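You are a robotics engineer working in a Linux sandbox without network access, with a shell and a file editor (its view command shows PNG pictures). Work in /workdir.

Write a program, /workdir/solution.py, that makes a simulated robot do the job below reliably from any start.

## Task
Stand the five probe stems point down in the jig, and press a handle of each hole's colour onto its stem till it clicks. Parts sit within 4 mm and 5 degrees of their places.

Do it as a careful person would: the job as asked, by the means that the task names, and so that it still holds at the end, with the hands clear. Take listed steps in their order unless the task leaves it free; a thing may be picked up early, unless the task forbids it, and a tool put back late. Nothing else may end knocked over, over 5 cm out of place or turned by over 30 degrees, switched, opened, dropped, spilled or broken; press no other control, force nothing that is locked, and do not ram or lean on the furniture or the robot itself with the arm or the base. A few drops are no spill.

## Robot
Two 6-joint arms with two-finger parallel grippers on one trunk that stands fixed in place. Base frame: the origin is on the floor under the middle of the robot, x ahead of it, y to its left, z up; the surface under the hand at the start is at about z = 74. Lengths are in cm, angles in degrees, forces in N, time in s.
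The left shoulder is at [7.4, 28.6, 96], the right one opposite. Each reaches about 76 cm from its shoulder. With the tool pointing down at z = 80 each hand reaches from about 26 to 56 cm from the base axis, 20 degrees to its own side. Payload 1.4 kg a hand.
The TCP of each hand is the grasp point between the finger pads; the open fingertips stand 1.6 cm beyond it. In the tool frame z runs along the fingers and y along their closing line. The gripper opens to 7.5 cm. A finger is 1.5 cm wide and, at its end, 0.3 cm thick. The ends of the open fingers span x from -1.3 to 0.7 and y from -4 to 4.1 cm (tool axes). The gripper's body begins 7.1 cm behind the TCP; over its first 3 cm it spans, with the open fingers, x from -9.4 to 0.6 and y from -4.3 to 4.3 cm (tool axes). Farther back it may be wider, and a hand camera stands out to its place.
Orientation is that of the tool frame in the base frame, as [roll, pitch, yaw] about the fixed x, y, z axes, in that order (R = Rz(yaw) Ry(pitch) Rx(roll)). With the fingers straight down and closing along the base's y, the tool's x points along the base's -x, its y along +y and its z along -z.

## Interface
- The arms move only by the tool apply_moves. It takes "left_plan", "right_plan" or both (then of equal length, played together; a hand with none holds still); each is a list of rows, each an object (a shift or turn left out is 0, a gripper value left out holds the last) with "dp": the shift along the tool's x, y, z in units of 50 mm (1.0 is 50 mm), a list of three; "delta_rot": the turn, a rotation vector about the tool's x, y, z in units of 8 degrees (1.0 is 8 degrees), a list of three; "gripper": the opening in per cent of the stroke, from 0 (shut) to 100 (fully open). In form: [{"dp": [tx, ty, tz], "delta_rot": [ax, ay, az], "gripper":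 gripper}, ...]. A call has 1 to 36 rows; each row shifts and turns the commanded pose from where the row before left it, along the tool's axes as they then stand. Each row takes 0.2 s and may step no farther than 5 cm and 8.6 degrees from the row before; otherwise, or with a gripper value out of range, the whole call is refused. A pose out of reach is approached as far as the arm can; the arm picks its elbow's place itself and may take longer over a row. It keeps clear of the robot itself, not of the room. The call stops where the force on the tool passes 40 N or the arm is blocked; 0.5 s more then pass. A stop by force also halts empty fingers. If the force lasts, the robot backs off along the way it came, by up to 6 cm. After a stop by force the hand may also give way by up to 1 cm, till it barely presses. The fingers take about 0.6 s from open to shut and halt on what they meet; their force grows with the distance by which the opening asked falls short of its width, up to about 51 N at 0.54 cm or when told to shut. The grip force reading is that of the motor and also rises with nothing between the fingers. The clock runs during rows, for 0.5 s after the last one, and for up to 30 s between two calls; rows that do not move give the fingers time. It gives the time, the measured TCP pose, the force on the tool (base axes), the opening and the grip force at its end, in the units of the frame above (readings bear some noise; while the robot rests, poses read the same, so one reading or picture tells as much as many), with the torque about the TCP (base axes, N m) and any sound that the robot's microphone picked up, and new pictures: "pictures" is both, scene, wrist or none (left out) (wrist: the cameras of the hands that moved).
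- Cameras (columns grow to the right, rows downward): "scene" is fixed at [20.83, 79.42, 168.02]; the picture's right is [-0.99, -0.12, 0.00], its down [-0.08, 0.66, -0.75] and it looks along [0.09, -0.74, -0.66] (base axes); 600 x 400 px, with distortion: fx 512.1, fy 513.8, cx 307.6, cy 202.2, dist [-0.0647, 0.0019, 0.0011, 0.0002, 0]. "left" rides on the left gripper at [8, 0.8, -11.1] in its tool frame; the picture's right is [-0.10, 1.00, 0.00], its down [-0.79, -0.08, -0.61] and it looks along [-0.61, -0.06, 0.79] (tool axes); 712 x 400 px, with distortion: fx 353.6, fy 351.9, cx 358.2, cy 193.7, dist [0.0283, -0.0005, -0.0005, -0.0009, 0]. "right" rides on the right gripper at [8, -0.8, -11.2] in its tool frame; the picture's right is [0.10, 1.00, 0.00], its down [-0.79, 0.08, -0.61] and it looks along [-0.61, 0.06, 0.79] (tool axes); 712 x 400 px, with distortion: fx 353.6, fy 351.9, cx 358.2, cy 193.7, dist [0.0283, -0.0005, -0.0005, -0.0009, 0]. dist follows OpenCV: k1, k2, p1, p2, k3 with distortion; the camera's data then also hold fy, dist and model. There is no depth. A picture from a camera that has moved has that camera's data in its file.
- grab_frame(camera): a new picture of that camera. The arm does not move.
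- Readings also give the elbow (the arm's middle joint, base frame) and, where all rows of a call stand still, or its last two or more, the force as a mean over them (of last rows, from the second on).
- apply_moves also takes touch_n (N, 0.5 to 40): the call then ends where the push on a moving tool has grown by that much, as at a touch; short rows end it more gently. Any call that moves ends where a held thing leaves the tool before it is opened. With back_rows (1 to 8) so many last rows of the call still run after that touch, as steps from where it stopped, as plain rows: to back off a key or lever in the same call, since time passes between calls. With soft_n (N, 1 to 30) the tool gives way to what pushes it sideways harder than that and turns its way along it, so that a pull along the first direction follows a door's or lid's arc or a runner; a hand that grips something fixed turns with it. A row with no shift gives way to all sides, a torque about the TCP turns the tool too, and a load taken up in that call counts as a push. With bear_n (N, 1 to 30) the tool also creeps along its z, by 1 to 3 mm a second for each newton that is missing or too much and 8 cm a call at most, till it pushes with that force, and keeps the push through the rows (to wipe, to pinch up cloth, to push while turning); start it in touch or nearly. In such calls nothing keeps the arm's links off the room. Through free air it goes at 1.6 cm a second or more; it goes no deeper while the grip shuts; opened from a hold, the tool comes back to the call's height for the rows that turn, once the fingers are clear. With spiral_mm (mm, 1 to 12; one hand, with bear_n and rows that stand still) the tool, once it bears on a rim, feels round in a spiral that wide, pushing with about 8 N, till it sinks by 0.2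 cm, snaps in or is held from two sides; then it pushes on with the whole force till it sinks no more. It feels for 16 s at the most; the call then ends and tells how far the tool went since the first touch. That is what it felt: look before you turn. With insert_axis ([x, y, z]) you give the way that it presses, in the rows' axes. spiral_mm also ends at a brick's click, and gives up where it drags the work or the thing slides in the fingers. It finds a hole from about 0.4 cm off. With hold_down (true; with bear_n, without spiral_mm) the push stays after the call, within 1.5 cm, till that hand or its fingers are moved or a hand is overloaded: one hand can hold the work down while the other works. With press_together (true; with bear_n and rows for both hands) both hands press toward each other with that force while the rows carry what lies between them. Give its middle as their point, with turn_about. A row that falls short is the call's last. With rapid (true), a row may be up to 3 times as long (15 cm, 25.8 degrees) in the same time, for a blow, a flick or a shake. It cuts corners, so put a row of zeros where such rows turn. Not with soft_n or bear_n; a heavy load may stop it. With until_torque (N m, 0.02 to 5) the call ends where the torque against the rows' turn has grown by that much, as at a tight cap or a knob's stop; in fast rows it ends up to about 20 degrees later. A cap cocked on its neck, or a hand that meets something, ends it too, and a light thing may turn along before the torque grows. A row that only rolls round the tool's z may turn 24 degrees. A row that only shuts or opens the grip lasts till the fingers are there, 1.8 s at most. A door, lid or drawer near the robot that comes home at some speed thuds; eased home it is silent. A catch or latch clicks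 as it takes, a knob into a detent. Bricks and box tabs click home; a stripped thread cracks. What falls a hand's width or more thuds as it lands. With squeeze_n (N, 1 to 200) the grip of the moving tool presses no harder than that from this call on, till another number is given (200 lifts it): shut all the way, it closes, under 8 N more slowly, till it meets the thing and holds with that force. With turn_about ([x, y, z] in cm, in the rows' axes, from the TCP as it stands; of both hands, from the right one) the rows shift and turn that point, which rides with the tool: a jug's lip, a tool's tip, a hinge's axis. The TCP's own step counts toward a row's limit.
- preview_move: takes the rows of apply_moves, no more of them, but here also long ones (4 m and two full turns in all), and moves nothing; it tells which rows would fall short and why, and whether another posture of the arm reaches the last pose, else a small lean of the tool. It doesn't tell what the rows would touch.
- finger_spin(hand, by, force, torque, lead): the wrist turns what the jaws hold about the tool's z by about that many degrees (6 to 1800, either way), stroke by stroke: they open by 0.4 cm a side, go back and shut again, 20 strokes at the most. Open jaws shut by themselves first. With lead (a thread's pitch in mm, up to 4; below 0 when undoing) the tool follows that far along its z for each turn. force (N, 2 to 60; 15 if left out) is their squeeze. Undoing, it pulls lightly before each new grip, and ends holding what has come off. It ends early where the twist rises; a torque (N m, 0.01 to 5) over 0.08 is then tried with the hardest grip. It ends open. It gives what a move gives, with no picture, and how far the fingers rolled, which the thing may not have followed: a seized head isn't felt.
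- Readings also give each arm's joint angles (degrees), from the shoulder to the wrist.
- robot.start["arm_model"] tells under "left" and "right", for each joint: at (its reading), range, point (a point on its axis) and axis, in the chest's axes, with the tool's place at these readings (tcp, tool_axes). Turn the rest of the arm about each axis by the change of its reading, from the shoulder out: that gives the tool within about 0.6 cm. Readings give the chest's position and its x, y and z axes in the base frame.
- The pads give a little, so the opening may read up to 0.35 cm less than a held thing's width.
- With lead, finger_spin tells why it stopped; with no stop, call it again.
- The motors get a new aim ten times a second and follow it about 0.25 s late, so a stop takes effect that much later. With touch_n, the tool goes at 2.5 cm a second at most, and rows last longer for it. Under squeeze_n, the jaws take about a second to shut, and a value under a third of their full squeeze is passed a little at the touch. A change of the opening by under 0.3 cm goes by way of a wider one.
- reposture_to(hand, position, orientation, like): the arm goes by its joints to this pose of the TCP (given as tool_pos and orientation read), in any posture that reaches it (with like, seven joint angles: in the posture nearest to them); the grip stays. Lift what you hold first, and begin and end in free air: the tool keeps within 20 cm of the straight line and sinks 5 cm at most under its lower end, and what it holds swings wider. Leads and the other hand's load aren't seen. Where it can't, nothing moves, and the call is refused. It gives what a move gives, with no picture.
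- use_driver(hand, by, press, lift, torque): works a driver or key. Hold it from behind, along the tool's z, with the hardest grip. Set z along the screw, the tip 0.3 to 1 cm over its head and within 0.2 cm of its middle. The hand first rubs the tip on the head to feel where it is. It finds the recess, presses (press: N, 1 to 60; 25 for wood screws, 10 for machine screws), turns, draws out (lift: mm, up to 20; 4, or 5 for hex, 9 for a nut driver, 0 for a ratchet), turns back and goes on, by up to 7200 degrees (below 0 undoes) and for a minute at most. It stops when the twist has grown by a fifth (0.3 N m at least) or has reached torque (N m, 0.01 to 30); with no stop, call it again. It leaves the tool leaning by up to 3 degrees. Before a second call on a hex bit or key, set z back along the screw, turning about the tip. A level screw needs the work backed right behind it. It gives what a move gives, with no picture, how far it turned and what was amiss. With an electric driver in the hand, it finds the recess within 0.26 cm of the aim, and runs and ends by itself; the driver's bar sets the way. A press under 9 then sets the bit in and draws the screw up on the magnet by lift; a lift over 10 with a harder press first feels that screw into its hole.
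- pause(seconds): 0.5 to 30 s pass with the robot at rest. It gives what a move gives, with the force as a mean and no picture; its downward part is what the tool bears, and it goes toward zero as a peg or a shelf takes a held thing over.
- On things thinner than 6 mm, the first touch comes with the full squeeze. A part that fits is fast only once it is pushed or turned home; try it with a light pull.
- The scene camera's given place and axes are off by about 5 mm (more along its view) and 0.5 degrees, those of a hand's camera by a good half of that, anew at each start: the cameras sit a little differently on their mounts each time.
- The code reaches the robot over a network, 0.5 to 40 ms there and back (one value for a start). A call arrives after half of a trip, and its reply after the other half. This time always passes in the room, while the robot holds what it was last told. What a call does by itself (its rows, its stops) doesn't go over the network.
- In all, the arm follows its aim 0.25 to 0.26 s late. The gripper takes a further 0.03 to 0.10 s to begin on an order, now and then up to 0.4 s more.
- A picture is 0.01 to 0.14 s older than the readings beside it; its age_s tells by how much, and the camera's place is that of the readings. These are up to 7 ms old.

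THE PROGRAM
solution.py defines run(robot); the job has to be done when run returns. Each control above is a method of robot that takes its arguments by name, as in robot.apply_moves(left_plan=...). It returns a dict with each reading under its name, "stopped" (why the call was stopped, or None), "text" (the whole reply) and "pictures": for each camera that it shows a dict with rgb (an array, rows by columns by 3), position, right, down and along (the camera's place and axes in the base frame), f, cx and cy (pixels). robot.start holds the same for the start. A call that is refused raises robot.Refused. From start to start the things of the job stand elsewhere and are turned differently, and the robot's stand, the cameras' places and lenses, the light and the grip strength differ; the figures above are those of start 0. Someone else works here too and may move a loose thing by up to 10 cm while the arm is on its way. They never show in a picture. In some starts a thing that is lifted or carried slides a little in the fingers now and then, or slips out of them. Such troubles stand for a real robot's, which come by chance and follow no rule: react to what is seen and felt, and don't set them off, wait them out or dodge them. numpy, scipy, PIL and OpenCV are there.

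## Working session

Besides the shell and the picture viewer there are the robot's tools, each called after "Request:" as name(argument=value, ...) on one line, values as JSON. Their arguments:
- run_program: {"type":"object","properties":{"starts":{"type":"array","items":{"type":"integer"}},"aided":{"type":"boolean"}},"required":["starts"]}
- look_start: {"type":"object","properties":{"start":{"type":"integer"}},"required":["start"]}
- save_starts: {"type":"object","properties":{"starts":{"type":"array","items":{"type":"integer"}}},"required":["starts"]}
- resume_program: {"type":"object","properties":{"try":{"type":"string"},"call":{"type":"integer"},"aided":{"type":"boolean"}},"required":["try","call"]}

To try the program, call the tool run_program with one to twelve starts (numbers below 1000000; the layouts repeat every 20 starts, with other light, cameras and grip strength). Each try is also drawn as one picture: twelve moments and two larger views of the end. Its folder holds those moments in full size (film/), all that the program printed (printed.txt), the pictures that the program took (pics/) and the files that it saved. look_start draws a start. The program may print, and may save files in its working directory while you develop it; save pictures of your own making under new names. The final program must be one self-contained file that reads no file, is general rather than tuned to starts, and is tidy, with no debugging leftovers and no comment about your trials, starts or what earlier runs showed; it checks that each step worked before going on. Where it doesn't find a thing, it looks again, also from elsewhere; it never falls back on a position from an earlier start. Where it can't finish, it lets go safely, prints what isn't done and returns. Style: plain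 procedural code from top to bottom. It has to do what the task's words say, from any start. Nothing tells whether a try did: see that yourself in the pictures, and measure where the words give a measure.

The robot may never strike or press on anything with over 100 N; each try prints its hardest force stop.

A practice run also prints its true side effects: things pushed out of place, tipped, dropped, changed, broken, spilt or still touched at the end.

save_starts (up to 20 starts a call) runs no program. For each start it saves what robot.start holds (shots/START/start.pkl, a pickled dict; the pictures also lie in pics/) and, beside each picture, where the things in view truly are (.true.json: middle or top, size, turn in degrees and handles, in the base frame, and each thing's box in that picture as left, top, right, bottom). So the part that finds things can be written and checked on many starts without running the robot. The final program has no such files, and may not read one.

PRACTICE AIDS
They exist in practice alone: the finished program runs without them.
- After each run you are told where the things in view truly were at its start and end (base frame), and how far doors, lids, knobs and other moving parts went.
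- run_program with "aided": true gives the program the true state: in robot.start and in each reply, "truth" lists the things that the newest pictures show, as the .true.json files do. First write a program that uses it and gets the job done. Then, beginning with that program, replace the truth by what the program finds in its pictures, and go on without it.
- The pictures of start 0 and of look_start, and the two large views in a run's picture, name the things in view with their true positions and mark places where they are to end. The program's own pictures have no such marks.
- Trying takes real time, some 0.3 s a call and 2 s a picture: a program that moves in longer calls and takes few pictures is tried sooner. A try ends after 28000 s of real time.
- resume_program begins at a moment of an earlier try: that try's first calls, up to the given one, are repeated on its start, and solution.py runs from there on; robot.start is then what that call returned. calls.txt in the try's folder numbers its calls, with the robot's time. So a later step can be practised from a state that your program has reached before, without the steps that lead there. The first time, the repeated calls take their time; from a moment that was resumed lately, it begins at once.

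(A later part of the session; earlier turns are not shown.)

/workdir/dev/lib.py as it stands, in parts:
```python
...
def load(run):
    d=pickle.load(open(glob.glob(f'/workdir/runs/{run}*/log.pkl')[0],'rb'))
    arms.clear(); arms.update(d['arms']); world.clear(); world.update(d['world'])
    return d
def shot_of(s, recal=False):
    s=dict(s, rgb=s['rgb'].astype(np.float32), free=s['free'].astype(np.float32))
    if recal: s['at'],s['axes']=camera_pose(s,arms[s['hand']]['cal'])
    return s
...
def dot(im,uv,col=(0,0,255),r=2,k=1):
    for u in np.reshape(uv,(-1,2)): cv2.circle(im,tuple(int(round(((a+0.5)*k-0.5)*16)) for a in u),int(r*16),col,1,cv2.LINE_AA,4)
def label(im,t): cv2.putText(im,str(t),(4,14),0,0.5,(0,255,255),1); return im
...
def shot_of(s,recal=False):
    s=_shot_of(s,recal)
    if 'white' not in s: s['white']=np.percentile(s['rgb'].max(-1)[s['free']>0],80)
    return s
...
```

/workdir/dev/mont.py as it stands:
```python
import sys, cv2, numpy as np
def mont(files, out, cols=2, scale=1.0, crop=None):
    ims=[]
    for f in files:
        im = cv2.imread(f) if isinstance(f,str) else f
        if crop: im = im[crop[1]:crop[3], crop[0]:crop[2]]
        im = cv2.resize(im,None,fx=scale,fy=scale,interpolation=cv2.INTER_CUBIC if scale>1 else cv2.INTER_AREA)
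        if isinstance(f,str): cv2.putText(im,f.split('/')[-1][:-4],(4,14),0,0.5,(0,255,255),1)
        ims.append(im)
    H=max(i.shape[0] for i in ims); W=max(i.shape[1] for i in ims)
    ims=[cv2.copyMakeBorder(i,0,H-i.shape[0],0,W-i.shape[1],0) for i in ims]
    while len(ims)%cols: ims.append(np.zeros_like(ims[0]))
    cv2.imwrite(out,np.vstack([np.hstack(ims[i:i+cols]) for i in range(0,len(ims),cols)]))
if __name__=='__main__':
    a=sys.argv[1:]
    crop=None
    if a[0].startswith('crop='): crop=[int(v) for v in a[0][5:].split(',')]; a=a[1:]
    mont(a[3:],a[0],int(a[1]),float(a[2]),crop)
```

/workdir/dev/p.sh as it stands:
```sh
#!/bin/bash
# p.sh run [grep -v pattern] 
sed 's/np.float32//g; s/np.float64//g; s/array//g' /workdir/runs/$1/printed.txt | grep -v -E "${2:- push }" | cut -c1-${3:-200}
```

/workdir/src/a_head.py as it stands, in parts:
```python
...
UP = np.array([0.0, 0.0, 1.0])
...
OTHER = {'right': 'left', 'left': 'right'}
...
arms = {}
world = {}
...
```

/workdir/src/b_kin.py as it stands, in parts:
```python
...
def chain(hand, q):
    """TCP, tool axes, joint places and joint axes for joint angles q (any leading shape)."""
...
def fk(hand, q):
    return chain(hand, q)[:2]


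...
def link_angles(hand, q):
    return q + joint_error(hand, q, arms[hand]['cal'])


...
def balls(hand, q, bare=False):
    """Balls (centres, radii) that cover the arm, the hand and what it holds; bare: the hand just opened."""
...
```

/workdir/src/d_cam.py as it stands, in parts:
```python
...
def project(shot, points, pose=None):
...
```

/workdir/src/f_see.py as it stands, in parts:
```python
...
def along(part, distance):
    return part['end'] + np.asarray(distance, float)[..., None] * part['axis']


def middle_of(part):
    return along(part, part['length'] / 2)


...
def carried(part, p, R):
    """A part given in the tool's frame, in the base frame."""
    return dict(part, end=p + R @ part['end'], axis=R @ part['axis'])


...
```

```bash
cd /workdir; dev/p.sh 023_start2 XXXX 260 | awk '/^== stem red n 218/{f=1} /^== stem red n 256/{f=0} f' | head -40;  dev/p.sh 023_start2 XXXX 200 | awk '/^== black black n 406/{f=1} /^== black black n 438/{f=0} f'; echo; dev/p.sh 023_start5 XXXX 220 | awk '/^== stem red n 216/{f=1} /^== black black n 320/{f=0} f' | grep -v ' push '
```

```text
== stem red n 218 t 388.2
   survey 61 right [ 41.31 -20.14] [(([ 54.03, -41.09]), 'f0.50 s1.00 e-0.00'), (([47.1 , -3.27]), 'f0.37 s1.00 e0.08')]
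   survey 62 right [ 41.07 -16.  ] [(([47.17, -3.04]), 'f0.38 s0.92 e0.11'), (([ 44.95, -40.87]), 'f0.39 s0.88 e0.01')]
   survey 63 right [ 49.07 -16.  ] [(([ 53.94, -40.94]), 'f0.56 s0.96 e0.01'), (([47.53, -9.07]), 'f0.38 s1.00 e0.14'), (([48.65, -8.48]), 'f0.13 s1.00 e0.07')]
   survey 64 right [ 41.07 -32.  ] [(([ 47.24, -10.39]), 'f0.33 s1.00 e0.20'), (([ 42.98, -42.32]), 'f0.43 s0.55 e0.00')]
   survey 65 right [ 33.07 -16.  ] [(([ 43.34, -40.83]), 'f0.28 s1.00 e0.02'), (([31.79, -6.86]), 'f0.44 s0.50 e0.00'), (([ 30.71, -15.26]), 'f0.14 s0.79 e-0.00')]
   survey 66 right [ 49.07 -32.  ] [(([ 54.82, -21.21]), 'f0.59 s0.99 e0.06'), (([ 56.69, -42.38]), 'f0.58 s0.93 e0.02'), (([ 47.5 , -10.33]), 'f0.34 s1.00 e0.19'), (([ 49.6 , -55.52]), 'f0.25 s0.82 e-0.00'), (([ 55.9 , -17.28]), 'f0.15 s0.91 e0.03')]
   survey 67 right [ 33.07 -32.  ] [(([ 26.78, -20.38]), 'f0.57 s1.00 e0.35'), (([32.47, -7.78]), 'f0.48 s0.93 e0.15'), (([46.66, -3.83]), 'f0.40 s1.00 e0.13'), (([ 42.4 , -42.67]), 'f0.49 s0.56 e-0.01'), (([29.5 , -4.86]), 'f0.04 s0.85 e-0.03')]
   grip ((1.25), ('right', 20, (0.0))) 21
   examine 69 right [ 26.87 -20.84  76.93] [-0.04  1.   -0.01] [['f0.60 s0.36 e0.00', 'f0.55 s0.95 e0.12'], ['f0.60 s0.36 e-0.00', 'f0.60 s0.58 e0.00']]
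      truth {'centre': [28.9, -20.1, 76.6], 'yaw': 166.0, 'tilt': 90}
   survey 70 right [ 41.31 -20.14] [(([ 51.76, -41.27]), 'f0.46 s1.00 e0.04'), (([47.14, -3.47]), 'f0.37 s1.00 e0.10')]
   survey 71 right [ 41.07 -16.  ] [(([ 44.67, -40.93]), 'f0.44 s0.87 e0.03'), (([47.17, -3.1 ]), 'f0.38 s0.92 e0.12')]
   survey 72 right [ 49.07 -16.  ] [(([ 53.92, -41.01]), 'f0.57 s0.96 e-0.02'), (([47.55, -9.13]), 'f0.38 s1.00 e0.14')]
   survey 73 right [ 41.07 -32.  ] [(([ 47.2 , -10.36]), 'f0.33 s1.00 e0.20'), (([ 41.76, -42.31]), 'f0.35 s0.52 e0.00')]
   survey 74 right [ 33.07 -16.  ] [(([ 43.03, -40.83]), 'f0.29 s1.00 e0.01'), (([31.94, -6.89]), 'f0.43 s0.51 e0.00'), (([ 31.29, -15.24]), 'f0.15 s0.82 e0.09')]
   survey 75 right [ 49.07 -32.  ] [(([ 54.81, -21.14]), 'f0.62 s0.99 e0.03'), (([ 56.65, -42.43]), 'f0.51 s0.82 e-0.00'), (([ 47.49, -10.32]), 'f0.34 s1.00 e0.19'), (([ 49.46, -55.25]), 'f0.38 s0.47 e0.00'), (([ 55.9 , -16.79]), 'f0.16 s0.83 e0.03')]
   survey 76 right [ 33.07 -32.  ] [(([ 26.8 , -20.36]), 'f0.56 s1.00 e0.35'), (([32.47, -7.76]), 'f0.49 s0.93 e0.16'), (([46.69, -3.79]), 'f0.41 s1.00 e0.10'), (([ 42.15, -42.67]), 'f0.53 s0.56 e-0.00'), (([ 30.64, -15.94]), 'f0.31 s0.85 e0.02'), (([29.5 , -4
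   survey 77 right [41.07  0.  ] []
   survey 78 right [ 57.07 -16.  ] [(([ 54.97, -17.4 ]), 'f0.64 s0.90 e0.02'), (([ 60.72, -20.39]), 'f0.59 s0.92 e0.25'), (([47.77, -3.01]), 'f0.28 s0.92 e0.08'), (([ 55.33, -18.6 ]), 'f0.17 s0.94 e0.02')]
At the red hole: no hand reaches the stem as it lies.
== black black n 406 t 797.2
   survey 152 left [37.07  7.02] [(([35.17, -1.9 ]), 'f0.52 s1.00 e0.66'), (([48.84,  8.25]), 'f0.34 s0.87 e0.07')]
   grip ((3.3333333333333335), ('right', 10, (0.0))) 17
   examine 154 right [35.19 -2.09 75.65] [0.06 1.   0.01] [['f0.59 s1.00 e0.52', 'f0.66 s1.00 e0.52'], ['f0.40 s1.00 e0.44', 'f0.46 s1.00 e0.48']]
      truth {'centre': [37.3, -1.9, 75.7], 'yaw': 80.0, 'tilt': 90}
   grip ((3.3333333333333335), ('right', 10, (0.0))) 17
   low 155 [-0.07  0.09  0.  ] ['f0.63 s1.00 e0.53']
   down 420 [-0.04 -0.08 -0.66] [-2.  -4.   5.6]
   shut 1.62 [-0.1  -0.11 -0.65]
   lifted 156 [2.96 0.05 1.15] [-0.99 -0.03 -0.17] ['f0.65 s0.36 e0.62']
   watch left 1218 sight -70.0 [-60.  38.  24. -90.] seen 1.00 [24.61 45.36 50.56 40.97 50.11 58.76]
   measure 157 [-0.19  0.    0.42] [-0.31  0.    2.06] ['f0.31 s0.48 e0.21']
   measure 157 [-0.22  0.    0.28] [ 0.76  0.   22.85] ['f0.37 s0.74 e0.08']
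   stem [ 0.35  0.28 -0.36] [('left', 'f0.27 s1.00 e0.24')]
At the black hole: a pose is out of reach of the right arm.

== stem red n 216 t 356.7
   survey 59 right [ 38.52 -12.34] [(([ 49.07, -36.08]), 'f0.55 s1.00 e0.01'), (([43.05, -4.21]), 'f0.38 s1.00 e0.13')]
   survey 60 right [ 36.69 -16.  ] [(([ 46.49, -36.41]), 'f0.51 s1.00 e0.02'), (([42.8 ,  1.36]), 'f0.37 s1.00 e0.08')]
   survey 61 right [ 44.69 -16.  ] [(([ 52.88, -36.6 ]), 'f0.43 s1.00 e0.02'), (([43.13, -4.5 ]), 'f0.37 s1.00 e0.14'), (([44.05, -3.95]), 'f0.18 s1.00 e0.19')]
   survey 62 right [36.69  0.  ] [(([39.62, 31.44]), 'f0.38 s0.98 e0.25'), (([42.71, -3.41]), 'f0.41 s0.89 e0.14')]
At the red hole: no hand reaches the stem as it lies.
== stem red n 226 t 377.1
   survey 63 right [ 38.52 -12.34] [(([ 49.84, -36.04]), 'f0.59 s1.00 e0.03'), (([42.91, -4.22]), 'f0.38 s0.94 e0.14')]
   survey 64 right [ 36.69 -16.  ] [(([ 48.46, -36.35]), 'f0.50 s1.00 e0.04'), (([42.79,  1.46]), 'f0.37 s1.00 e0.08')]
   survey 65 right [ 44.69 -16.  ] [(([ 52.7 , -36.58]), 'f0.42 s1.00 e0.00'), (([43.1, -4.5]), 'f0.38 s1.00 e0.12'), (([44.05, -3.92]), 'f0.16 s1.00 e0.19')]
   survey 66 right [36.69  0.  ] [(([39.52, 31.46]), 'f0.40 s0.97 e0.18'), (([42.55, -3.35]), 'f0.42 s0.90 e0.15')]
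   survey 67 right [ 28.69 -16.  ] [(([ 24.22, -11.17]), 'f0.57 s1.00 e0.32'), (([28.8 ,  2.82]), 'f0.45 s0.94 e0.10'), (([29.09, -6.86]), 'f0.61 s0.53 e-0.00'), (([42.54,  1.74]), 'f0.39 s0.80 e0.10')]
   grip ((1.25), ('right', 20, (0.0))) 21
   examine 69 right [ 24.23 -11.39  77.1 ] [ 0.06  1.   -0.01] [['f0.61 s0.34 e0.00', 'f0.57 s0.89 e0.29'], ['f0.61 s0.34 e0.00', 'f0.61 s0.59 e0.01']]
      truth {'centre': [25.7, -10.9, 76.6], 'yaw': 129.0, 'tilt': 90}
   grip ((1.25), ('right', 20, (0.0))) 21
   low 70 [-0.04 -0.03 -0.  ] ['f0.59 s0.55 e0.27']
   down 246 [0.01 0.07 0.04] [-0.1  1.   2.6]
   shut 0.29 [-0.02  0.02  0.03]
   lifted 71 [8.76 0.04 3.54] [-0.94 -0.   -0.34] ['f0.48 s0.14 e0.00']
   watch left 827 sight -75.0 [-65.  38.  20. -90.] seen 1.00 [-0.38 42.29 69.37 59.32 38.91 23.61]
   measure 72 [-0.43  0.    0.26] [-0.02 -0.    0.05] ['f0.68 s0.82 e0.22']
   measure 73 [0.01 0.   0.04] [ 0.01  0.   -0.02] ['f0.61 s0.82 e0.24']
   PUSHED stem nudge [0 0] deep 4.21 False
   shows 74 stem f0.67 s0.79 e0.20 off -0.34
== black black n 272 t 448.9
   survey 75 left [32.69 11.87] [(([31.74,  7.98]), 'f0.58 s1.00 e0.74'), (([43.68, 10.5 ]), 'f0.41 s0.75 e0.52')]
   grip ((9.896115556553877), ('right', 0, (0.0))) 17
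   examine 77 right [31.64  7.58 76.33] [0.1  1.   0.01] [['f0.42 s1.00 e0.38', 'f0.53 s1.00 e0.41'], ['f0.33 s1.00 e0.33', 'f0.38 s1.00 e0.32']]
      truth {'centre': [33.2, 8.2, 75.7], 'yaw': 78.0, 'tilt': 90}
   grip ((9.896115556553877), ('right', 0, (0.0))) 13
   low 78 [ 0.04 -0.15 -0.  ] ['f0.53 s1.00 e0.31']
   down 288 [ 0.2   0.07 -0.02] [-1.4 -0.9  1.7]
   shut 1.5 [0.18 0.06 0.  ]
   lifted 79 [ 2.65 -0.01 -0.01] [-1.    0.04 -0.  ] ['f0.59 s0.27 e0.64']
   watch left 1704 sight -70.0 [ -70.   38.   24. -105.] seen 1.00 [18.88 42.55 62.79 48.35 34.81 59.77]
   measure 80 [-0.  0.  0.] [-0. -0. -0.] []
   measure 80 [1.53 0.   1.41] [ 0.61 -0.   -8.23] ['f0.29 s0.46 e0.54']
   stem [ 0.17  0.13 -0.37] [('left', 'f0.57 s1.00 e0.23')]
   measure 82 [ 0.  0. -0.] [ 0. -0.  0.] []
   measure 82 [-2.09 -0.   -0.3 ] [  2.48   0.   -10.2 ] ['f0.23 s0.28 e0.36']
   measure 83 [ 0. -0.  0.] [ 0.  0. -0.] []
   measure 83 [ 0. -0.  0.] [ 0.  0. -0.] []
   measure 84 [-0.  0. -0.] [0. 0. 0.] []
   measure 84 [-1.27  0.    0.39] [ 1.23  0.   22.78] ['f0.50 s0.73 e0.37']
   stem [ 0.05  0.15 -0.23] [('left', 'f0.54 s1.00 e0.24')]
At the black hole: a pose is out of reach of the right arm.
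```

```bash
cd /workdir/dev; cat > t16.py <<'EOF'
from lib import *
ims=[]
for run in sys.argv[3:]:
    d=load(run); k=0
    for s in d['log']:
        h=OTHER[s['hand']]; part=s['holds'][h]
        if part and part['name']==sys.argv[1] and k<int(sys.argv[2]):
            k+=1
            s=shot_of(s); P=carried(part,*s['tool'][h]); c=project(s,middle_of(P)).round().astype(int)
            im=cv2.copyMakeBorder(np.clip(255*(s['rgb'][...,::-1]/255)**0.6,0,255).astype(np.uint8),200,200,200,200,0)
            w=80; im=cv2.resize(im[c[1]+200-w:c[1]+200+w,c[0]+200-w:c[0]+200+w],None,fx=2,fy=2,interpolation=cv2.INTER_CUBIC)
            dot(im,project(s,along(P,[0,6.6]))-(c-w),(0,255,0),3,2)
            ims.append(label(im,f"{run[4:]} {s['id']}"))
mont(ims,'/workdir/v/a.png',5,1)
EOF
python3 t16.py black 3 022_start0 023_start1 023_start2 023_start3 023_start4 023_start5 023_start6
```

```text
(no output)
```

View /workdir/v/a.png

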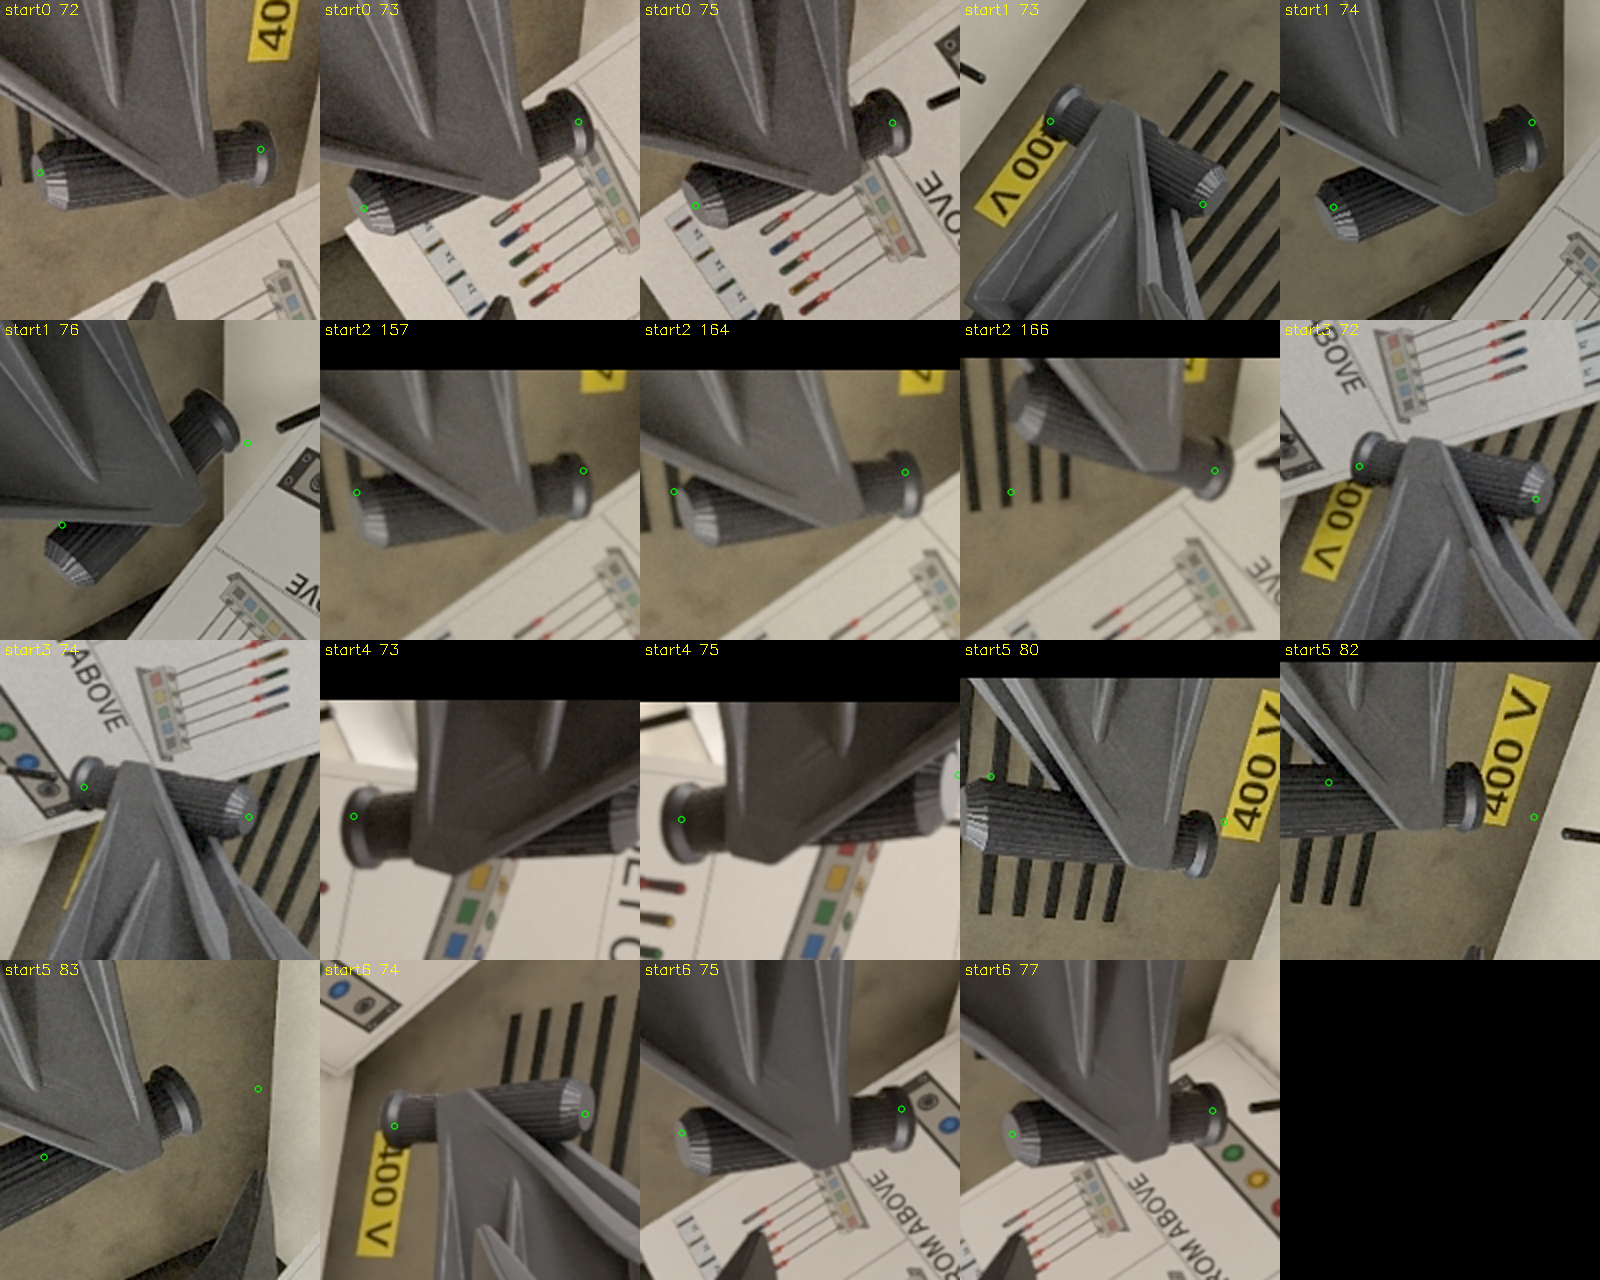

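```bash
cd /workdir/dev; cat > t17.py <<'EOF'
from lib import *
ims=[]
for a in sys.argv[1:]:
    run,ids=a.split(':'); d=load(run)
    for i in ids.split(','):
        s=shot_of(d['log'][int(i)]); h=s['hand']; part=s['holds'][h]
        P=carried(part,*s['tool'][h])
        im=np.clip(255*(s['rgb'][...,::-1]/255)**0.7,0,255).astype(np.uint8)
        off=np.array([356-100,0]); im=cv2.resize(im[0:160,256:456],None,fx=2,fy=2,interpolation=cv2.INTER_CUBIC)
        hole=[x for x in world['holes'] if x['colour']==part['name']][0]
        dot(im,project(s,along(P,[0]))-off,(0,255,0),3,2)
        dot(im,project(s,hole['at']+np.outer([15.1,13],UP))-off,(0,0,255),3,2)
        ims.append(label(im,f"{run[4:]} {s['id']}"))
mont(ims,'/workdir/v/a.png',4,1)
EOF
python3 - <<'EOF'
from lib import *
for run in ['022_start0']+['023_start%d'%i for i in range(1,7)]:
    d=load(run)
    print(run,[(s['id'],s['holds'][s['hand']]['name']) for s in d['log'] if s['holds'][s['hand']] and s['holds'][s['hand']]['name']!='stem' and s['tool'][s['hand']][0][2]>92])
EOF
python3 t17.py 023_start1:135,139,143,147,179,183 022_start0:76,87,101,116,126 023_start2:205 023_start3:119 023_start4:126 023_start5:142 023_start6:124
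```

```text
022_start0 [(74, 'black'), (76, 'black'), (85, 'blue'), (87, 'blue'), (99, 'green'), (101, 'green'), (114, 'yellow'), (116, 'yellow'), (124, 'red'), (126, 'red')]
023_start1 [(75, 'black'), (77, 'black'), (79, 'black'), (81, 'black'), (83, 'black'), (85, 'black'), (87, 'black'), (89, 'black'), (91, 'black'), (93, 'black'), (95, 'black'), (97, 'black'), (99, 'black'), (101, 'black'), (103, 'black'), (110, 'black'), (112, 'black'), (120, 'blue'), (122, 'blue'), (133, 'green'), (135, 'green'), (137, 'green'), (139, 'green'), (141, 'green'), (143, 'green'), (145, 'green'), (147, 'green'), (165, 'yellow'), (167, 'yellow'), (177, 'red'), (179, 'red'), (181, 'red'), (183, 'red')]
023_start2 [(158, 'black'), (165, 'black'), (167, 'black'), (177, 'blue'), (179, 'blue'), (190, 'green'), (192, 'green'), (203, 'yellow'), (205, 'yellow')]
023_start3 [(73, 'black'), (75, 'black'), (83, 'blue'), (85, 'blue'), (93, 'green'), (95, 'green'), (107, 'yellow'), (109, 'yellow'), (117, 'red'), (119, 'red')]
023_start4 [(74, 'black'), (76, 'black'), (86, 'blue'), (88, 'blue'), (96, 'green'), (98, 'green'), (111, 'yellow'), (113, 'yellow'), (124, 'red'), (126, 'red')]
023_start5 [(81, 'black'), (85, 'black'), (92, 'black'), (94, 'black'), (104, 'blue'), (106, 'blue'), (114, 'green'), (116, 'green'), (129, 'yellow'), (131, 'yellow'), (140, 'red'), (142, 'red')]
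023_start6 [(76, 'black'), (78, 'black'), (88, 'blue'), (90, 'blue'), (99, 'green'), (101, 'green'), (111, 'yellow'), (113, 'yellow'), (122, 'red'), (124, 'red')]
```

View /workdir/v/a.png

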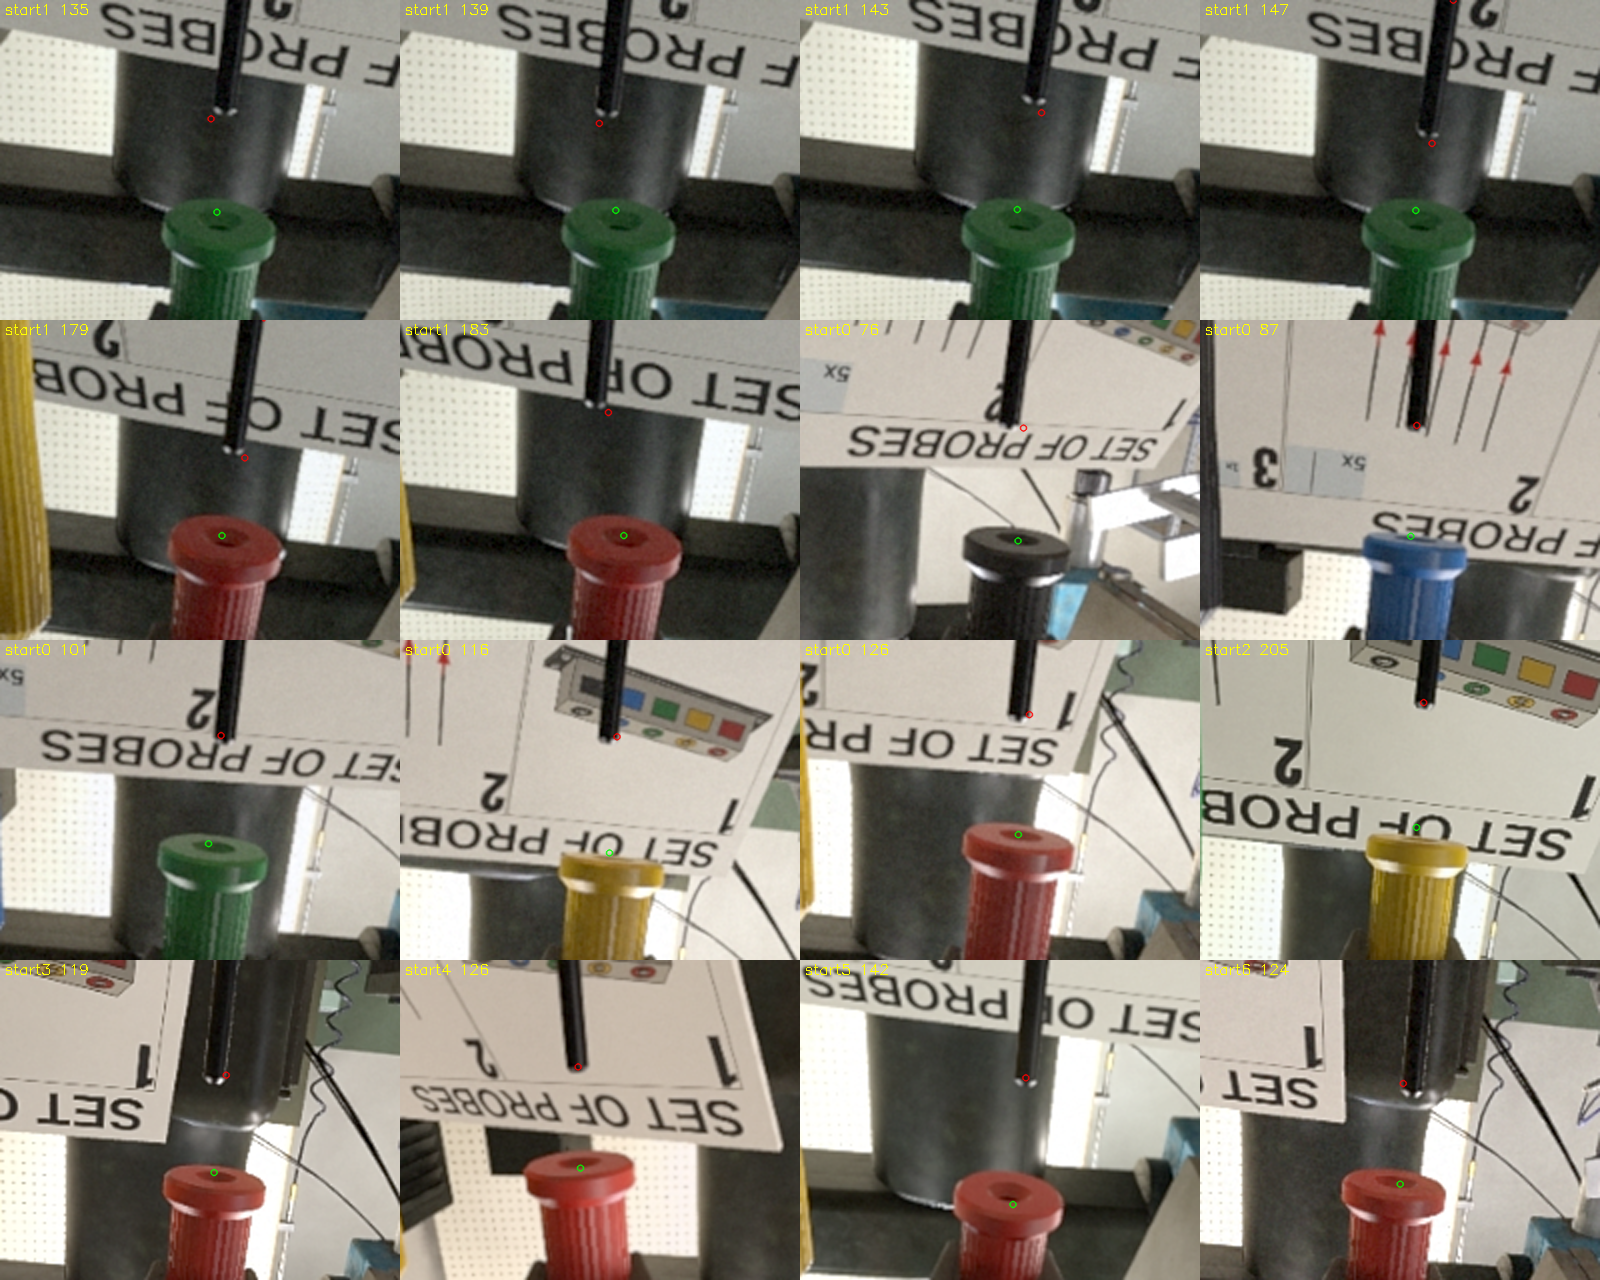

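```bash
cd /workdir/dev; python3 - <<'EOF'
from lib import *
d=load('023_start1')
for n,kw,r in d['trace']:
    if 629<=n<=640:
        print(n,r['t'],kw,'L',np.delete(r['left_joint angles'],2),'R',np.delete(r['right_joint angles'],2),r['left_ft_force'],r['right_ft_force'],r['stopped'])
        print('    ',[l for l in r['text'].split('\n') if not l.startswith(('left_','right_','t:','chest'))])
for a in d['aims']:
    if 629<=a[0]<=640: print(a[0],a[1],a[2],a[3])
EOF
```

```text
629 972.6 {} L [  9.3 -18.8 112.5  85.1  92.6   2.2] R [ 56.   48.4  70.1  63.4  88.7 -26. ] [1.3, -1.6, 1.9] [0.2, 0.1, -3.9] None
     ["right joints allow a turn about the tool's z of: [150.0, -90.0]", 'stops so far: 2']
631 977.8 {} L [  9.3 -18.8 112.5  85.2  92.6   2.2] R [ 46.1  14.9 125.8 -48.2 138.6   0.3] [1.7, -1.1, 1.0] [3.6, 3.9, -1.6] None
     ["right joints allow a turn about the tool's z of: [110.0, -120.0]", 'stops so far: 2']
632 982.2 {} L [12.  48.2 45.4 73.5 39.7 45.5] R [ 46.1  14.9 125.8 -48.3 138.7   0.3] [-9.9, 1.1, -2.5] [4.3, 4.7, -1.5] None
     ["left joints allow a turn about the tool's z of: [170.0, -70.0]", 'stops so far: 2']
633 983.3 {} L [12.  48.3 45.4 73.5 39.6 45.5] R [ 46.   14.9 125.9 -48.3 138.7   0.3] [-10.3, 1.1, -3.4] [3.8, 4.5, -1.4] None
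     ["left joints allow a turn about the tool's z of: [170.0, -70.0]", 'stops so far: 2']
634 984.4 {} L [12.1 48.3 45.3 73.5 39.6 45.5] R [ 46.   14.9 125.9 -48.3 138.7   0.3] [-9.9, 1.7, -2.8] [3.0, 4.1, -2.0] None
     ["left joints allow a turn about the tool's z of: [170.0, -70.0]", 'stops so far: 2']
635 985.5 {} L [12.1 48.3 45.3 73.5 39.6 45.5] R [ 46.   14.9 125.9 -48.3 138.7   0.3] [-9.9, 1.2, -1.3] [2.7, 4.3, -1.5] None
     ["left joints allow a turn about the tool's z of: [170.0, -70.0]", 'stops so far: 2']
636 986.7 {} L [12.1 48.3 45.3 73.5 39.6 45.5] R [ 46.   14.8 125.9 -48.3 138.7   0.3] [-9.5, 0.9, -3.3] [3.4, 4.3, -1.4] None
     ["left joints allow a turn about the tool's z of: [170.0, -70.0]", 'stops so far: 2']
637 987.8 {} L [12.1 48.3 45.3 73.5 39.6 45.5] R [ 46.   14.8 125.9 -48.3 138.7   0.3] [-9.0, 1.6, -3.6] [3.7, 5.0, -0.8] None
     ["left joints allow a turn about the tool's z of: [170.0, -70.0]", 'stops so far: 2']
638 991.8 {} L [  9.1 -18.6 111.9  85.3  91.3   1.9] R [ 46.   14.8 126.  -48.3 138.7   0.3] [2.3, -1.4, 2.9] [3.6, 3.3, -0.3] None
     ["left joints allow a turn about the tool's z of: [70.0, -80.0]", 'stops so far: 2']
639 997.1 {} L [  9.1 -18.6 112.   85.4  91.3   1.9] R [ 55.9  47.1  71.4  61.4  88.8 -24.4] [3.0, -0.3, 2.5] [-3.9, -7.5, 0.6] None
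     ["right joints allow a turn about the tool's z of: [150.0, -90.0]", 'stops so far: 2']
640 998.8 {} L [  9.1 -18.6 112.   85.4  91.3   1.9] R [ 56.3  49.8  73.9  55.9  88.2 -25. ] [1.8, -1.2, 2.3] [1.2, -0.7, 2.6] None
     ["right joints allow a turn about the tool's z of: [150.0, -90.0]", 'stops so far: 2']
629 right [ 55.51  46.43  68.92  63.66  89.62 -26.66] [ 55.99  48.47  69.97  63.43  88.68 -25.92]
631 right [ 45.46  13.34 126.29 -50.18 139.12   0.41] [ 46.1   14.96 125.69 -48.16 138.7    0.27]
632 left [12.41 52.35 42.68 71.96 36.44 46.2 ] [12.05 48.31 45.3  73.61 39.68 45.43]
633 left [12.41 52.35 42.68 71.96 36.44 46.2 ] [12.04 48.19 45.52 73.4  39.61 45.51]
634 left [12.41 52.35 42.68 71.96 36.44 46.2 ] [12.05 48.24 45.44 73.42 39.61 45.52]
635 left [12.41 52.35 42.68 71.96 36.44 46.2 ] [12.06 48.25 45.41 73.44 39.61 45.54]
636 left [12.41 52.35 42.68 71.96 36.44 46.2 ] [12.06 48.25 45.41 73.44 39.61 45.54]
637 left [12.41 52.35 42.68 71.96 36.44 46.2 ] [12.07 48.29 45.33 73.46 39.62 45.56]
638 left [  8. -17. 115.  82.  90.   0.] [  9.06 -18.56 111.92  85.28  91.24   1.86]
639 right [ 56.02  47.81  70.13  61.75  88.66 -24.96] [ 55.88  47.17  71.31  61.39  88.84 -24.43]
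640 right [ 56.45  50.93  73.51  55.91  88.23 -25.56] [ 56.32  49.81  73.85  55.93  88.27 -24.89]
```

```bash
cd /workdir/dev; python3 - <<'EOF'
from lib import *
d=load('023_start1')
print(world['jig'])
q=np.array([12.05,48.3,45.4,73.5,39.6,45.5])
p,R,pl,ax=chain('left',link_angles('left',q))
print('tcp',p,'z',R[:,2],'x',R[:,0]); print(pl); print('cam',p+R@[8.6,0,-12])
arms['left']['gap']=7.5
c,r=balls('left',q); print(np.c_[c,r][-14:])
for run in ['022_start0']+['023_start%d'%i for i in range(1,7)]:
    d=load(run)
    out=[]
    for n,h,aim,q,F,T in d['aims']:
        p,R=fk(h,q)
        if np.linalg.norm(F)>8.5 and p[2]>80: out.append((n,h[0],np.round(F).astype(int).tolist(),np.round(aim-q,1).tolist(),np.round(p).astype(int).tolist()))
    print(run,world['jig'])
    for o in out[:14]: print('   ',o)
EOF
```

```text
[ 48.01 -10.39  79.23  89.55]
tcp [ 49.03   5.67 101.94] z [-0.03 -0.81 -0.58] x [-0.92 -0.21  0.34]
[[  7.96  29.59  96.  ]
 [ 27.53  25.53 113.25]
 [ 51.91  20.47 117.28]
 [ 53.58  20.12 110.08]]
cam [ 41.49  13.65 111.81]
[[ 49.75  14.31 104.77   2.3 ]
 [ 51.58  11.82 108.18   2.3 ]
 [ 55.07  15.52 102.8    2.3 ]
 [ 56.9   13.03 106.21   2.3 ]
 [ 53.45  16.77 107.69   3.4 ]
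 [ 53.59  20.43 110.3    3.6 ]
 [ 46.16  14.47 109.91   1.5 ]
 [ 41.49  13.65 111.81   2.  ]
 [ 27.53  25.53 113.25   5.  ]
 [ 33.63  24.26 114.25   4.  ]
 [ 39.72  23.   115.26   4.  ]
 [ 45.82  21.73 116.27   4.  ]
 [ 51.91  20.47 117.28   4.2 ]
 [ 57.86  19.23 111.11   3.6 ]]
022_start0 [ 47.36 -10.51  79.4   89.05]
    (5, 'r', [-6, -5, -4], [0.2, -0.0, -0.0, -0.4, 0.5, 0.6], [40, -4, 102])
    (8, 'r', [-6, -5, -4], [0.0, 0.9, -0.4, -0.6, 0.6, 0.4], [44, -11, 102])
    (11, 'r', [-4, -8, -5], [-0.3, 0.9, -1.4, 0.2, 0.6, 0.3], [34, 3, 102])
    (17, 'r', [-9, -2, -2], [-0.1, 1.0, -0.7, 0.7, 0.5, 0.9], [48, -8, 94])
    (42, 'l', [-11, 6, -3], [0.1, 2.0, -2.2, 1.4, 0.7, 0.8], [47, -3, 94])
    (58, 'l', [-9, 4, -4], [-0.5, 1.3, -1.1, 0.8, -0.7, 0.2], [47, 7, 97])
    (60, 'l', [-6, 10, -1], [-0.1, 1.6, -1.4, -0.3, 0.8, -0.6], [43, -10, 88])
    (80, 'l', [-9, 6, -1], [0.0, 1.2, -0.4, -1.4, -0.9, 0.8], [49, -12, 96])
    (251, 'r', [-7, -7, -3], [-0.3, 1.6, -1.8, 0.9, -0.7, 1.0], [33, 2, 94])
    (256, 'r', [-5, -9, 0], [-0.4, 1.3, -0.8, 0.3, 0.4, -0.9], [32, 5, 84])
    (268, 'l', [-9, 5, -3], [-0.1, 1.2, -1.4, -0.3, -0.9, 0.2], [46, -10, 102])
    (299, 'l', [-7, 6, -2], [-0.1, 1.4, -1.7, 0.3, -0.2, 0.4], [28, 1, 94])
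    (302, 'r', [-3, -8, 0], [0.1, 0.5, 0.3, -0.9, 0.9, -0.5], [29, 4, 85])
    (354, 'r', [-6, -10, 0], [-0.3, 2.1, -2.5, 1.1, 0.7, -0.8], [38, 7, 84])
023_start1 [ 48.01 -10.39  79.23  89.55]
    (5, 'r', [-6, -5, -5], [0.1, 0.8, -0.5, -1.0, 0.9, 0.5], [39, -4, 102])
    (8, 'r', [-6, -4, -5], [0.4, 1.0, -1.2, -0.6, 0.8, 0.8], [44, -11, 102])
    (11, 'r', [-5, -8, -5], [-0.1, 1.6, -2.5, 0.6, 0.7, 0.4], [34, 3, 102])
    (23, 'r', [-9, -1, -5], [0.1, 1.1, -1.1, 0.8, -0.8, -0.4], [46, -16, 100])
    (25, 'r', [-7, -8, -1], [-0.2, 0.8, -0.4, -0.7, 1.4, 0.2], [45, -2, 87])
    (29, 'r', [-10, -9, -2], [0.1, 1.5, -1.4, 0.7, -0.9, -0.5], [47, -3, 88])
    (31, 'r', [9, -3, 0], [0.1, -1.6, 0.6, 0.6, -1.2, -0.4], [48, -30, 92])
    (42, 'l', [-11, 6, -4], [0.0, 0.8, 0.2, -0.1, 0.7, 0.8], [46, -6, 101])
    (58, 'l', [-11, 3, -5], [-0.2, 1.3, -1.1, 0.8, -0.8, 0.7], [48, 7, 97])
    (60, 'l', [-9, 10, -2], [-0.3, 1.4, -1.2, -0.3, 0.8, -0.8], [45, -7, 88])
    (118, 'l', [-9, 5, -2], [0.2, 1.5, -1.7, -0.8, -1.2, 0.9], [50, -8, 95])
    (158, 'l', [-8, 3, -2], [-0.0, 1.2, -1.5, -0.7, -1.4, 0.6], [50, -3, 95])
    (257, 'r', [-6, -6, -2], [-0.1, 1.6, -1.2, 0.6, -0.8, 0.3], [30, 1, 94])
    (262, 'r', [-6, -8, -1], [-0.3, 1.5, -0.9, 0.1, -0.4, -0.6], [33, 4, 84])
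023_start2 [51.07 -4.98 79.4  90.39]
    (9, 'r', [-11, 4, -1], [-0.0, 1.2, -0.4, 0.1, -1.2, 0.6], [50, -24, 94])
    (11, 'r', [-12, -5, -1], [-0.3, 1.9, -2.2, 0.4, 0.7, 0.4], [53, -1, 89])
    (21, 'r', [-6, -12, -1], [0.3, 1.0, -0.4, 0.0, 1.2, -0.8], [45, 1, 89])
    (25, 'r', [-6, -6, -5], [-0.3, 1.4, -1.1, 0.6, 1.0, -0.9], [48, 0, 101])
    (34, 'l', [-12, 3, -3], [-0.1, 1.0, -0.6, 0.4, -0.9, 0.7], [49, 2, 97])
    (44, 'l', [-4, 9, 0], [0.3, 1.3, -1.1, 0.8, 1.4, -0.3], [41, -2, 89])
    (52, 'l', [-6, 9, -1], [-0.3, 1.8, -2.0, 1.1, 1.1, -0.6], [47, -11, 88])
    (74, 'l', [-10, 6, -2], [0.4, 2.1, -2.7, -0.1, -0.7, 0.7], [53, -8, 97])
    (112, 'l', [-10, 4, -2], [0.3, 1.2, -1.2, -0.8, -1.1, 0.5], [54, -3, 97])
    (159, 'l', [-11, 3, -2], [0.3, 1.0, -0.6, -1.0, -1.1, 0.8], [54, 2, 96])
    (181, 'r', [-8, -2, -2], [-0.4, 0.2, 0.4, -0.2, -0.6, 0.5], [39, -19, 93])
    (197, 'l', [-11, 0, -2], [0.2, 1.5, -1.5, -0.1, -1.1, 0.5], [54, 6, 96])
    (219, 'r', [-9, -2, -3], [-0.1, 1.0, -1.3, 0.9, -0.6, -0.3], [42, -20, 93])
    (222, 'r', [-10, -3, -3], [0.0, 0.9, -0.8, 0.6, -0.5, 0.6], [42, -16, 93])
023_start3 [53.71 -9.35 79.29 90.77]
    (5, 'r', [-6, -6, -4], [-0.1, 0.2, 0.1, -1.0, 0.6, 0.5], [39, -4, 102])
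    (15, 'r', [-10, 1, -2], [0.3, 1.6, -1.7, 1.1, -0.9, 0.5], [53, -25, 89])
    (19, 'r', [-5, -8, 1], [0.2, 1.1, -0.7, -0.0, 1.0, 0.8], [46, -4, 89])
    (42, 'l', [-11, 1, -3], [-0.0, 1.8, -1.7, 1.2, -0.8, 0.6], [54, 11, 94])
    (44, 'l', [-7, 7, -5], [-0.1, 1.3, -1.8, 1.1, 0.8, -0.7], [49, -3, 100])
    (52, 'l', [-11, 5, -4], [0.1, 1.2, -0.4, 0.6, -0.6, -0.5], [51, 0, 101])
    (54, 'l', [-6, 8, -1], [-0.3, 1.8, -1.8, -0.1, 1.0, -0.6], [49, -11, 87])
    (74, 'l', [-10, 5, -1], [0.0, 1.6, -1.3, -0.9, -1.0, 0.6], [53, -12, 96])
    (113, 'l', [-8, 4, 0], [-0.1, 1.2, -1.3, -0.5, -1.0, 0.3], [53, -7, 96])
    (156, 'l', [-10, 4, -1], [0.1, 1.0, -0.7, -0.7, -0.9, 0.5], [54, -2, 96])
    (194, 'l', [-9, 3, -2], [0.0, 1.3, -1.1, -1.0, -1.0, 0.7], [53, 2, 95])
    (234, 'l', [-9, 1, -1], [0.3, 1.2, -1.1, -0.8, -0.8, 0.7], [53, 7, 96])
    (260, 'r', [-6, -9, 0], [-0.2, 0.8, -0.2, 0.2, -0.5, -0.9], [37, 2, 84])
    (272, 'l', [-5, 7, -4], [0.3, 1.3, -1.4, -0.6, 0.8, -0.6], [46, -9, 105])
023_start4 [53.46 -7.49 79.36 87.64]
    (5, 'r', [-6, -6, -5], [0.1, 0.6, -0.6, -0.7, 0.6, 0.5], [39, -4, 102])
    (15, 'r', [-10, 4, -1], [-0.3, 1.8, -1.7, 1.4, -1.0, -1.3], [48, -26, 92])
    (17, 'r', [-10, -7, -4], [-0.1, 0.9, -0.2, 0.1, 0.9, -0.6], [51, -2, 93])
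    (27, 'r', [-5, -12, 0], [-0.0, 1.6, -1.2, 0.7, 1.2, 1.0], [43, 4, 88])
    (32, 'l', [-8, 5, -1], [0.3, 1.2, -1.6, -0.7, -0.1, 0.1], [47, 3, 92])
    (34, 'l', [-4, 9, 0], [-0.0, 1.6, -1.4, 0.8, 1.2, -0.4], [42, -4, 89])
    (42, 'l', [-12, 1, -3], [-0.2, 1.0, -0.5, 0.2, -1.1, 0.9], [53, 14, 94])
    (44, 'l', [-10, 10, 0], [-0.1, 0.9, -0.1, -1.3, 1.0, -0.6], [49, -7, 88])
    (52, 'l', [-6, 10, -1], [-0.3, 1.6, -1.9, 1.3, 1.0, 0.5], [44, -11, 90])
    (112, 'l', [-10, 3, -1], [0.1, 1.2, -0.9, -1.1, -1.2, 0.7], [55, -3, 95])
    (150, 'l', [-12, 3, -2], [0.5, 0.9, -0.7, -1.5, -1.0, 0.8], [54, 2, 94])
    (194, 'l', [-11, 2, 0], [0.3, 1.5, -1.8, -0.2, -1.0, 0.5], [54, 7, 95])
    (232, 'l', [-10, 0, -1], [-0.4, 1.1, -1.3, -0.7, -1.2, 0.5], [53, 11, 94])
    (254, 'r', [-4, -9, -4], [0.2, 1.0, -1.1, 0.7, -0.6, 0.6], [28, 6, 97])
023_start5 [46.69 -0.13 79.33 90.06]
    (5, 'r', [-5, -6, -4], [-0.4, 1.6, -2.1, -0.5, 0.4, 0.1], [39, -4, 102])
    (8, 'r', [-8, -4, -4], [0.1, -0.1, 1.2, -1.7, 0.8, 0.6], [44, -10, 102])
    (11, 'r', [-4, -7, -5], [0.1, 1.5, -1.9, -0.1, 0.8, 0.7], [34, 3, 102])
    (23, 'r', [-7, -7, -2], [-0.7, 2.0, -3.2, 2.2, 1.0, 0.3], [44, 2, 93])
    (25, 'r', [8, -3, -1], [-0.0, -1.3, 0.4, -0.7, -1.0, 1.0], [45, -20, 93])
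    (33, 'r', [-6, -11, -2], [-0.0, 1.2, -0.9, 0.5, 0.9, -0.5], [40, 6, 90])
    (50, 'l', [-7, 8, -2], [-0.6, 1.7, -2.5, 1.8, 0.7, 0.5], [45, -3, 88])
    (60, 'l', [-5, 9, -2], [-0.2, 0.9, -0.3, -0.1, 0.7, -0.7], [39, -6, 90])
    (80, 'l', [-8, 3, -1], [0.4, 0.7, 0.3, -2.2, -1.0, 1.2], [47, 0, 97])
    (119, 'l', [-9, 3, -1], [0.5, 1.1, -0.7, -1.1, -0.8, 0.6], [49, 2, 96])
    (217, 'r', [-8, -4, -2], [-0.0, 1.9, -1.9, 0.9, -0.9, -0.3], [39, -12, 94])
    (224, 'r', [-6, -6, -5], [-0.3, 0.6, 0.0, -0.2, 0.4, 0.4], [31, 1, 99])
    (233, 'r', [-5, -8, -4], [0.1, 1.6, -1.6, 0.8, 0.7, 0.7], [31, 1, 99])
    (251, 'l', [-10, -1, -1], [0.2, 1.3, -1.5, -0.7, -0.8, 1.3], [49, 17, 95])
023_start6 [ 52.19 -10.77  79.38  89.1 ]
    (15, 'r', [-10, 0, -2], [0.2, 0.8, -0.2, 0.1, -1.1, 0.7], [54, -24, 90])
    (21, 'r', [10, 3, 1], [-0.3, -1.7, 0.5, -0.4, -0.9, 0.9], [53, -7, 92])
    (23, 'r', [4, 8, 1], [-0.0, -1.5, 1.1, -1.1, 1.2, 0.5], [40, 3, 92])
    (36, 'l', [-12, 1, -3], [-0.3, 2.4, -2.9, 1.7, 0.7, 0.9], [50, 6, 97])
    (38, 'l', [9, -4, 2], [0.1, -1.4, 0.4, -0.4, 0.5, 0.6], [46, -3, 99])
    (46, 'l', [-8, 13, -2], [0.3, 1.8, -1.8, 1.3, 0.7, -0.5], [48, -11, 88])
    (54, 'l', [-8, 10, -4], [-0.1, 1.4, -0.8, 0.7, 0.9, 0.6], [49, -5, 94])
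    (74, 'l', [-10, 7, -1], [0.2, 1.2, -0.8, -1.3, -0.8, 0.4], [53, -12, 96])
    (112, 'l', [-10, 5, -1], [0.2, 1.8, -1.8, -0.9, -1.0, 0.7], [53, -7, 96])
    (150, 'l', [-11, 3, -1], [0.4, 1.7, -1.6, -1.0, -1.0, 1.0], [54, -2, 96])
    (197, 'l', [-11, 2, -1], [0.5, 1.1, -1.0, -1.0, -0.8, 0.7], [54, 2, 96])
    (235, 'l', [-11, 2, -2], [0.4, 1.0, -0.7, -1.1, -0.8, 0.8], [54, 7, 96])
    (256, 'r', [-6, -8, -4], [-0.0, 1.4, -1.0, 0.7, -0.7, 0.7], [35, 2, 94])
    (278, 'l', [-11, 4, -3], [-0.1, 1.5, -1.4, 1.3, -0.7, 0.7], [50, -11, 103])
```

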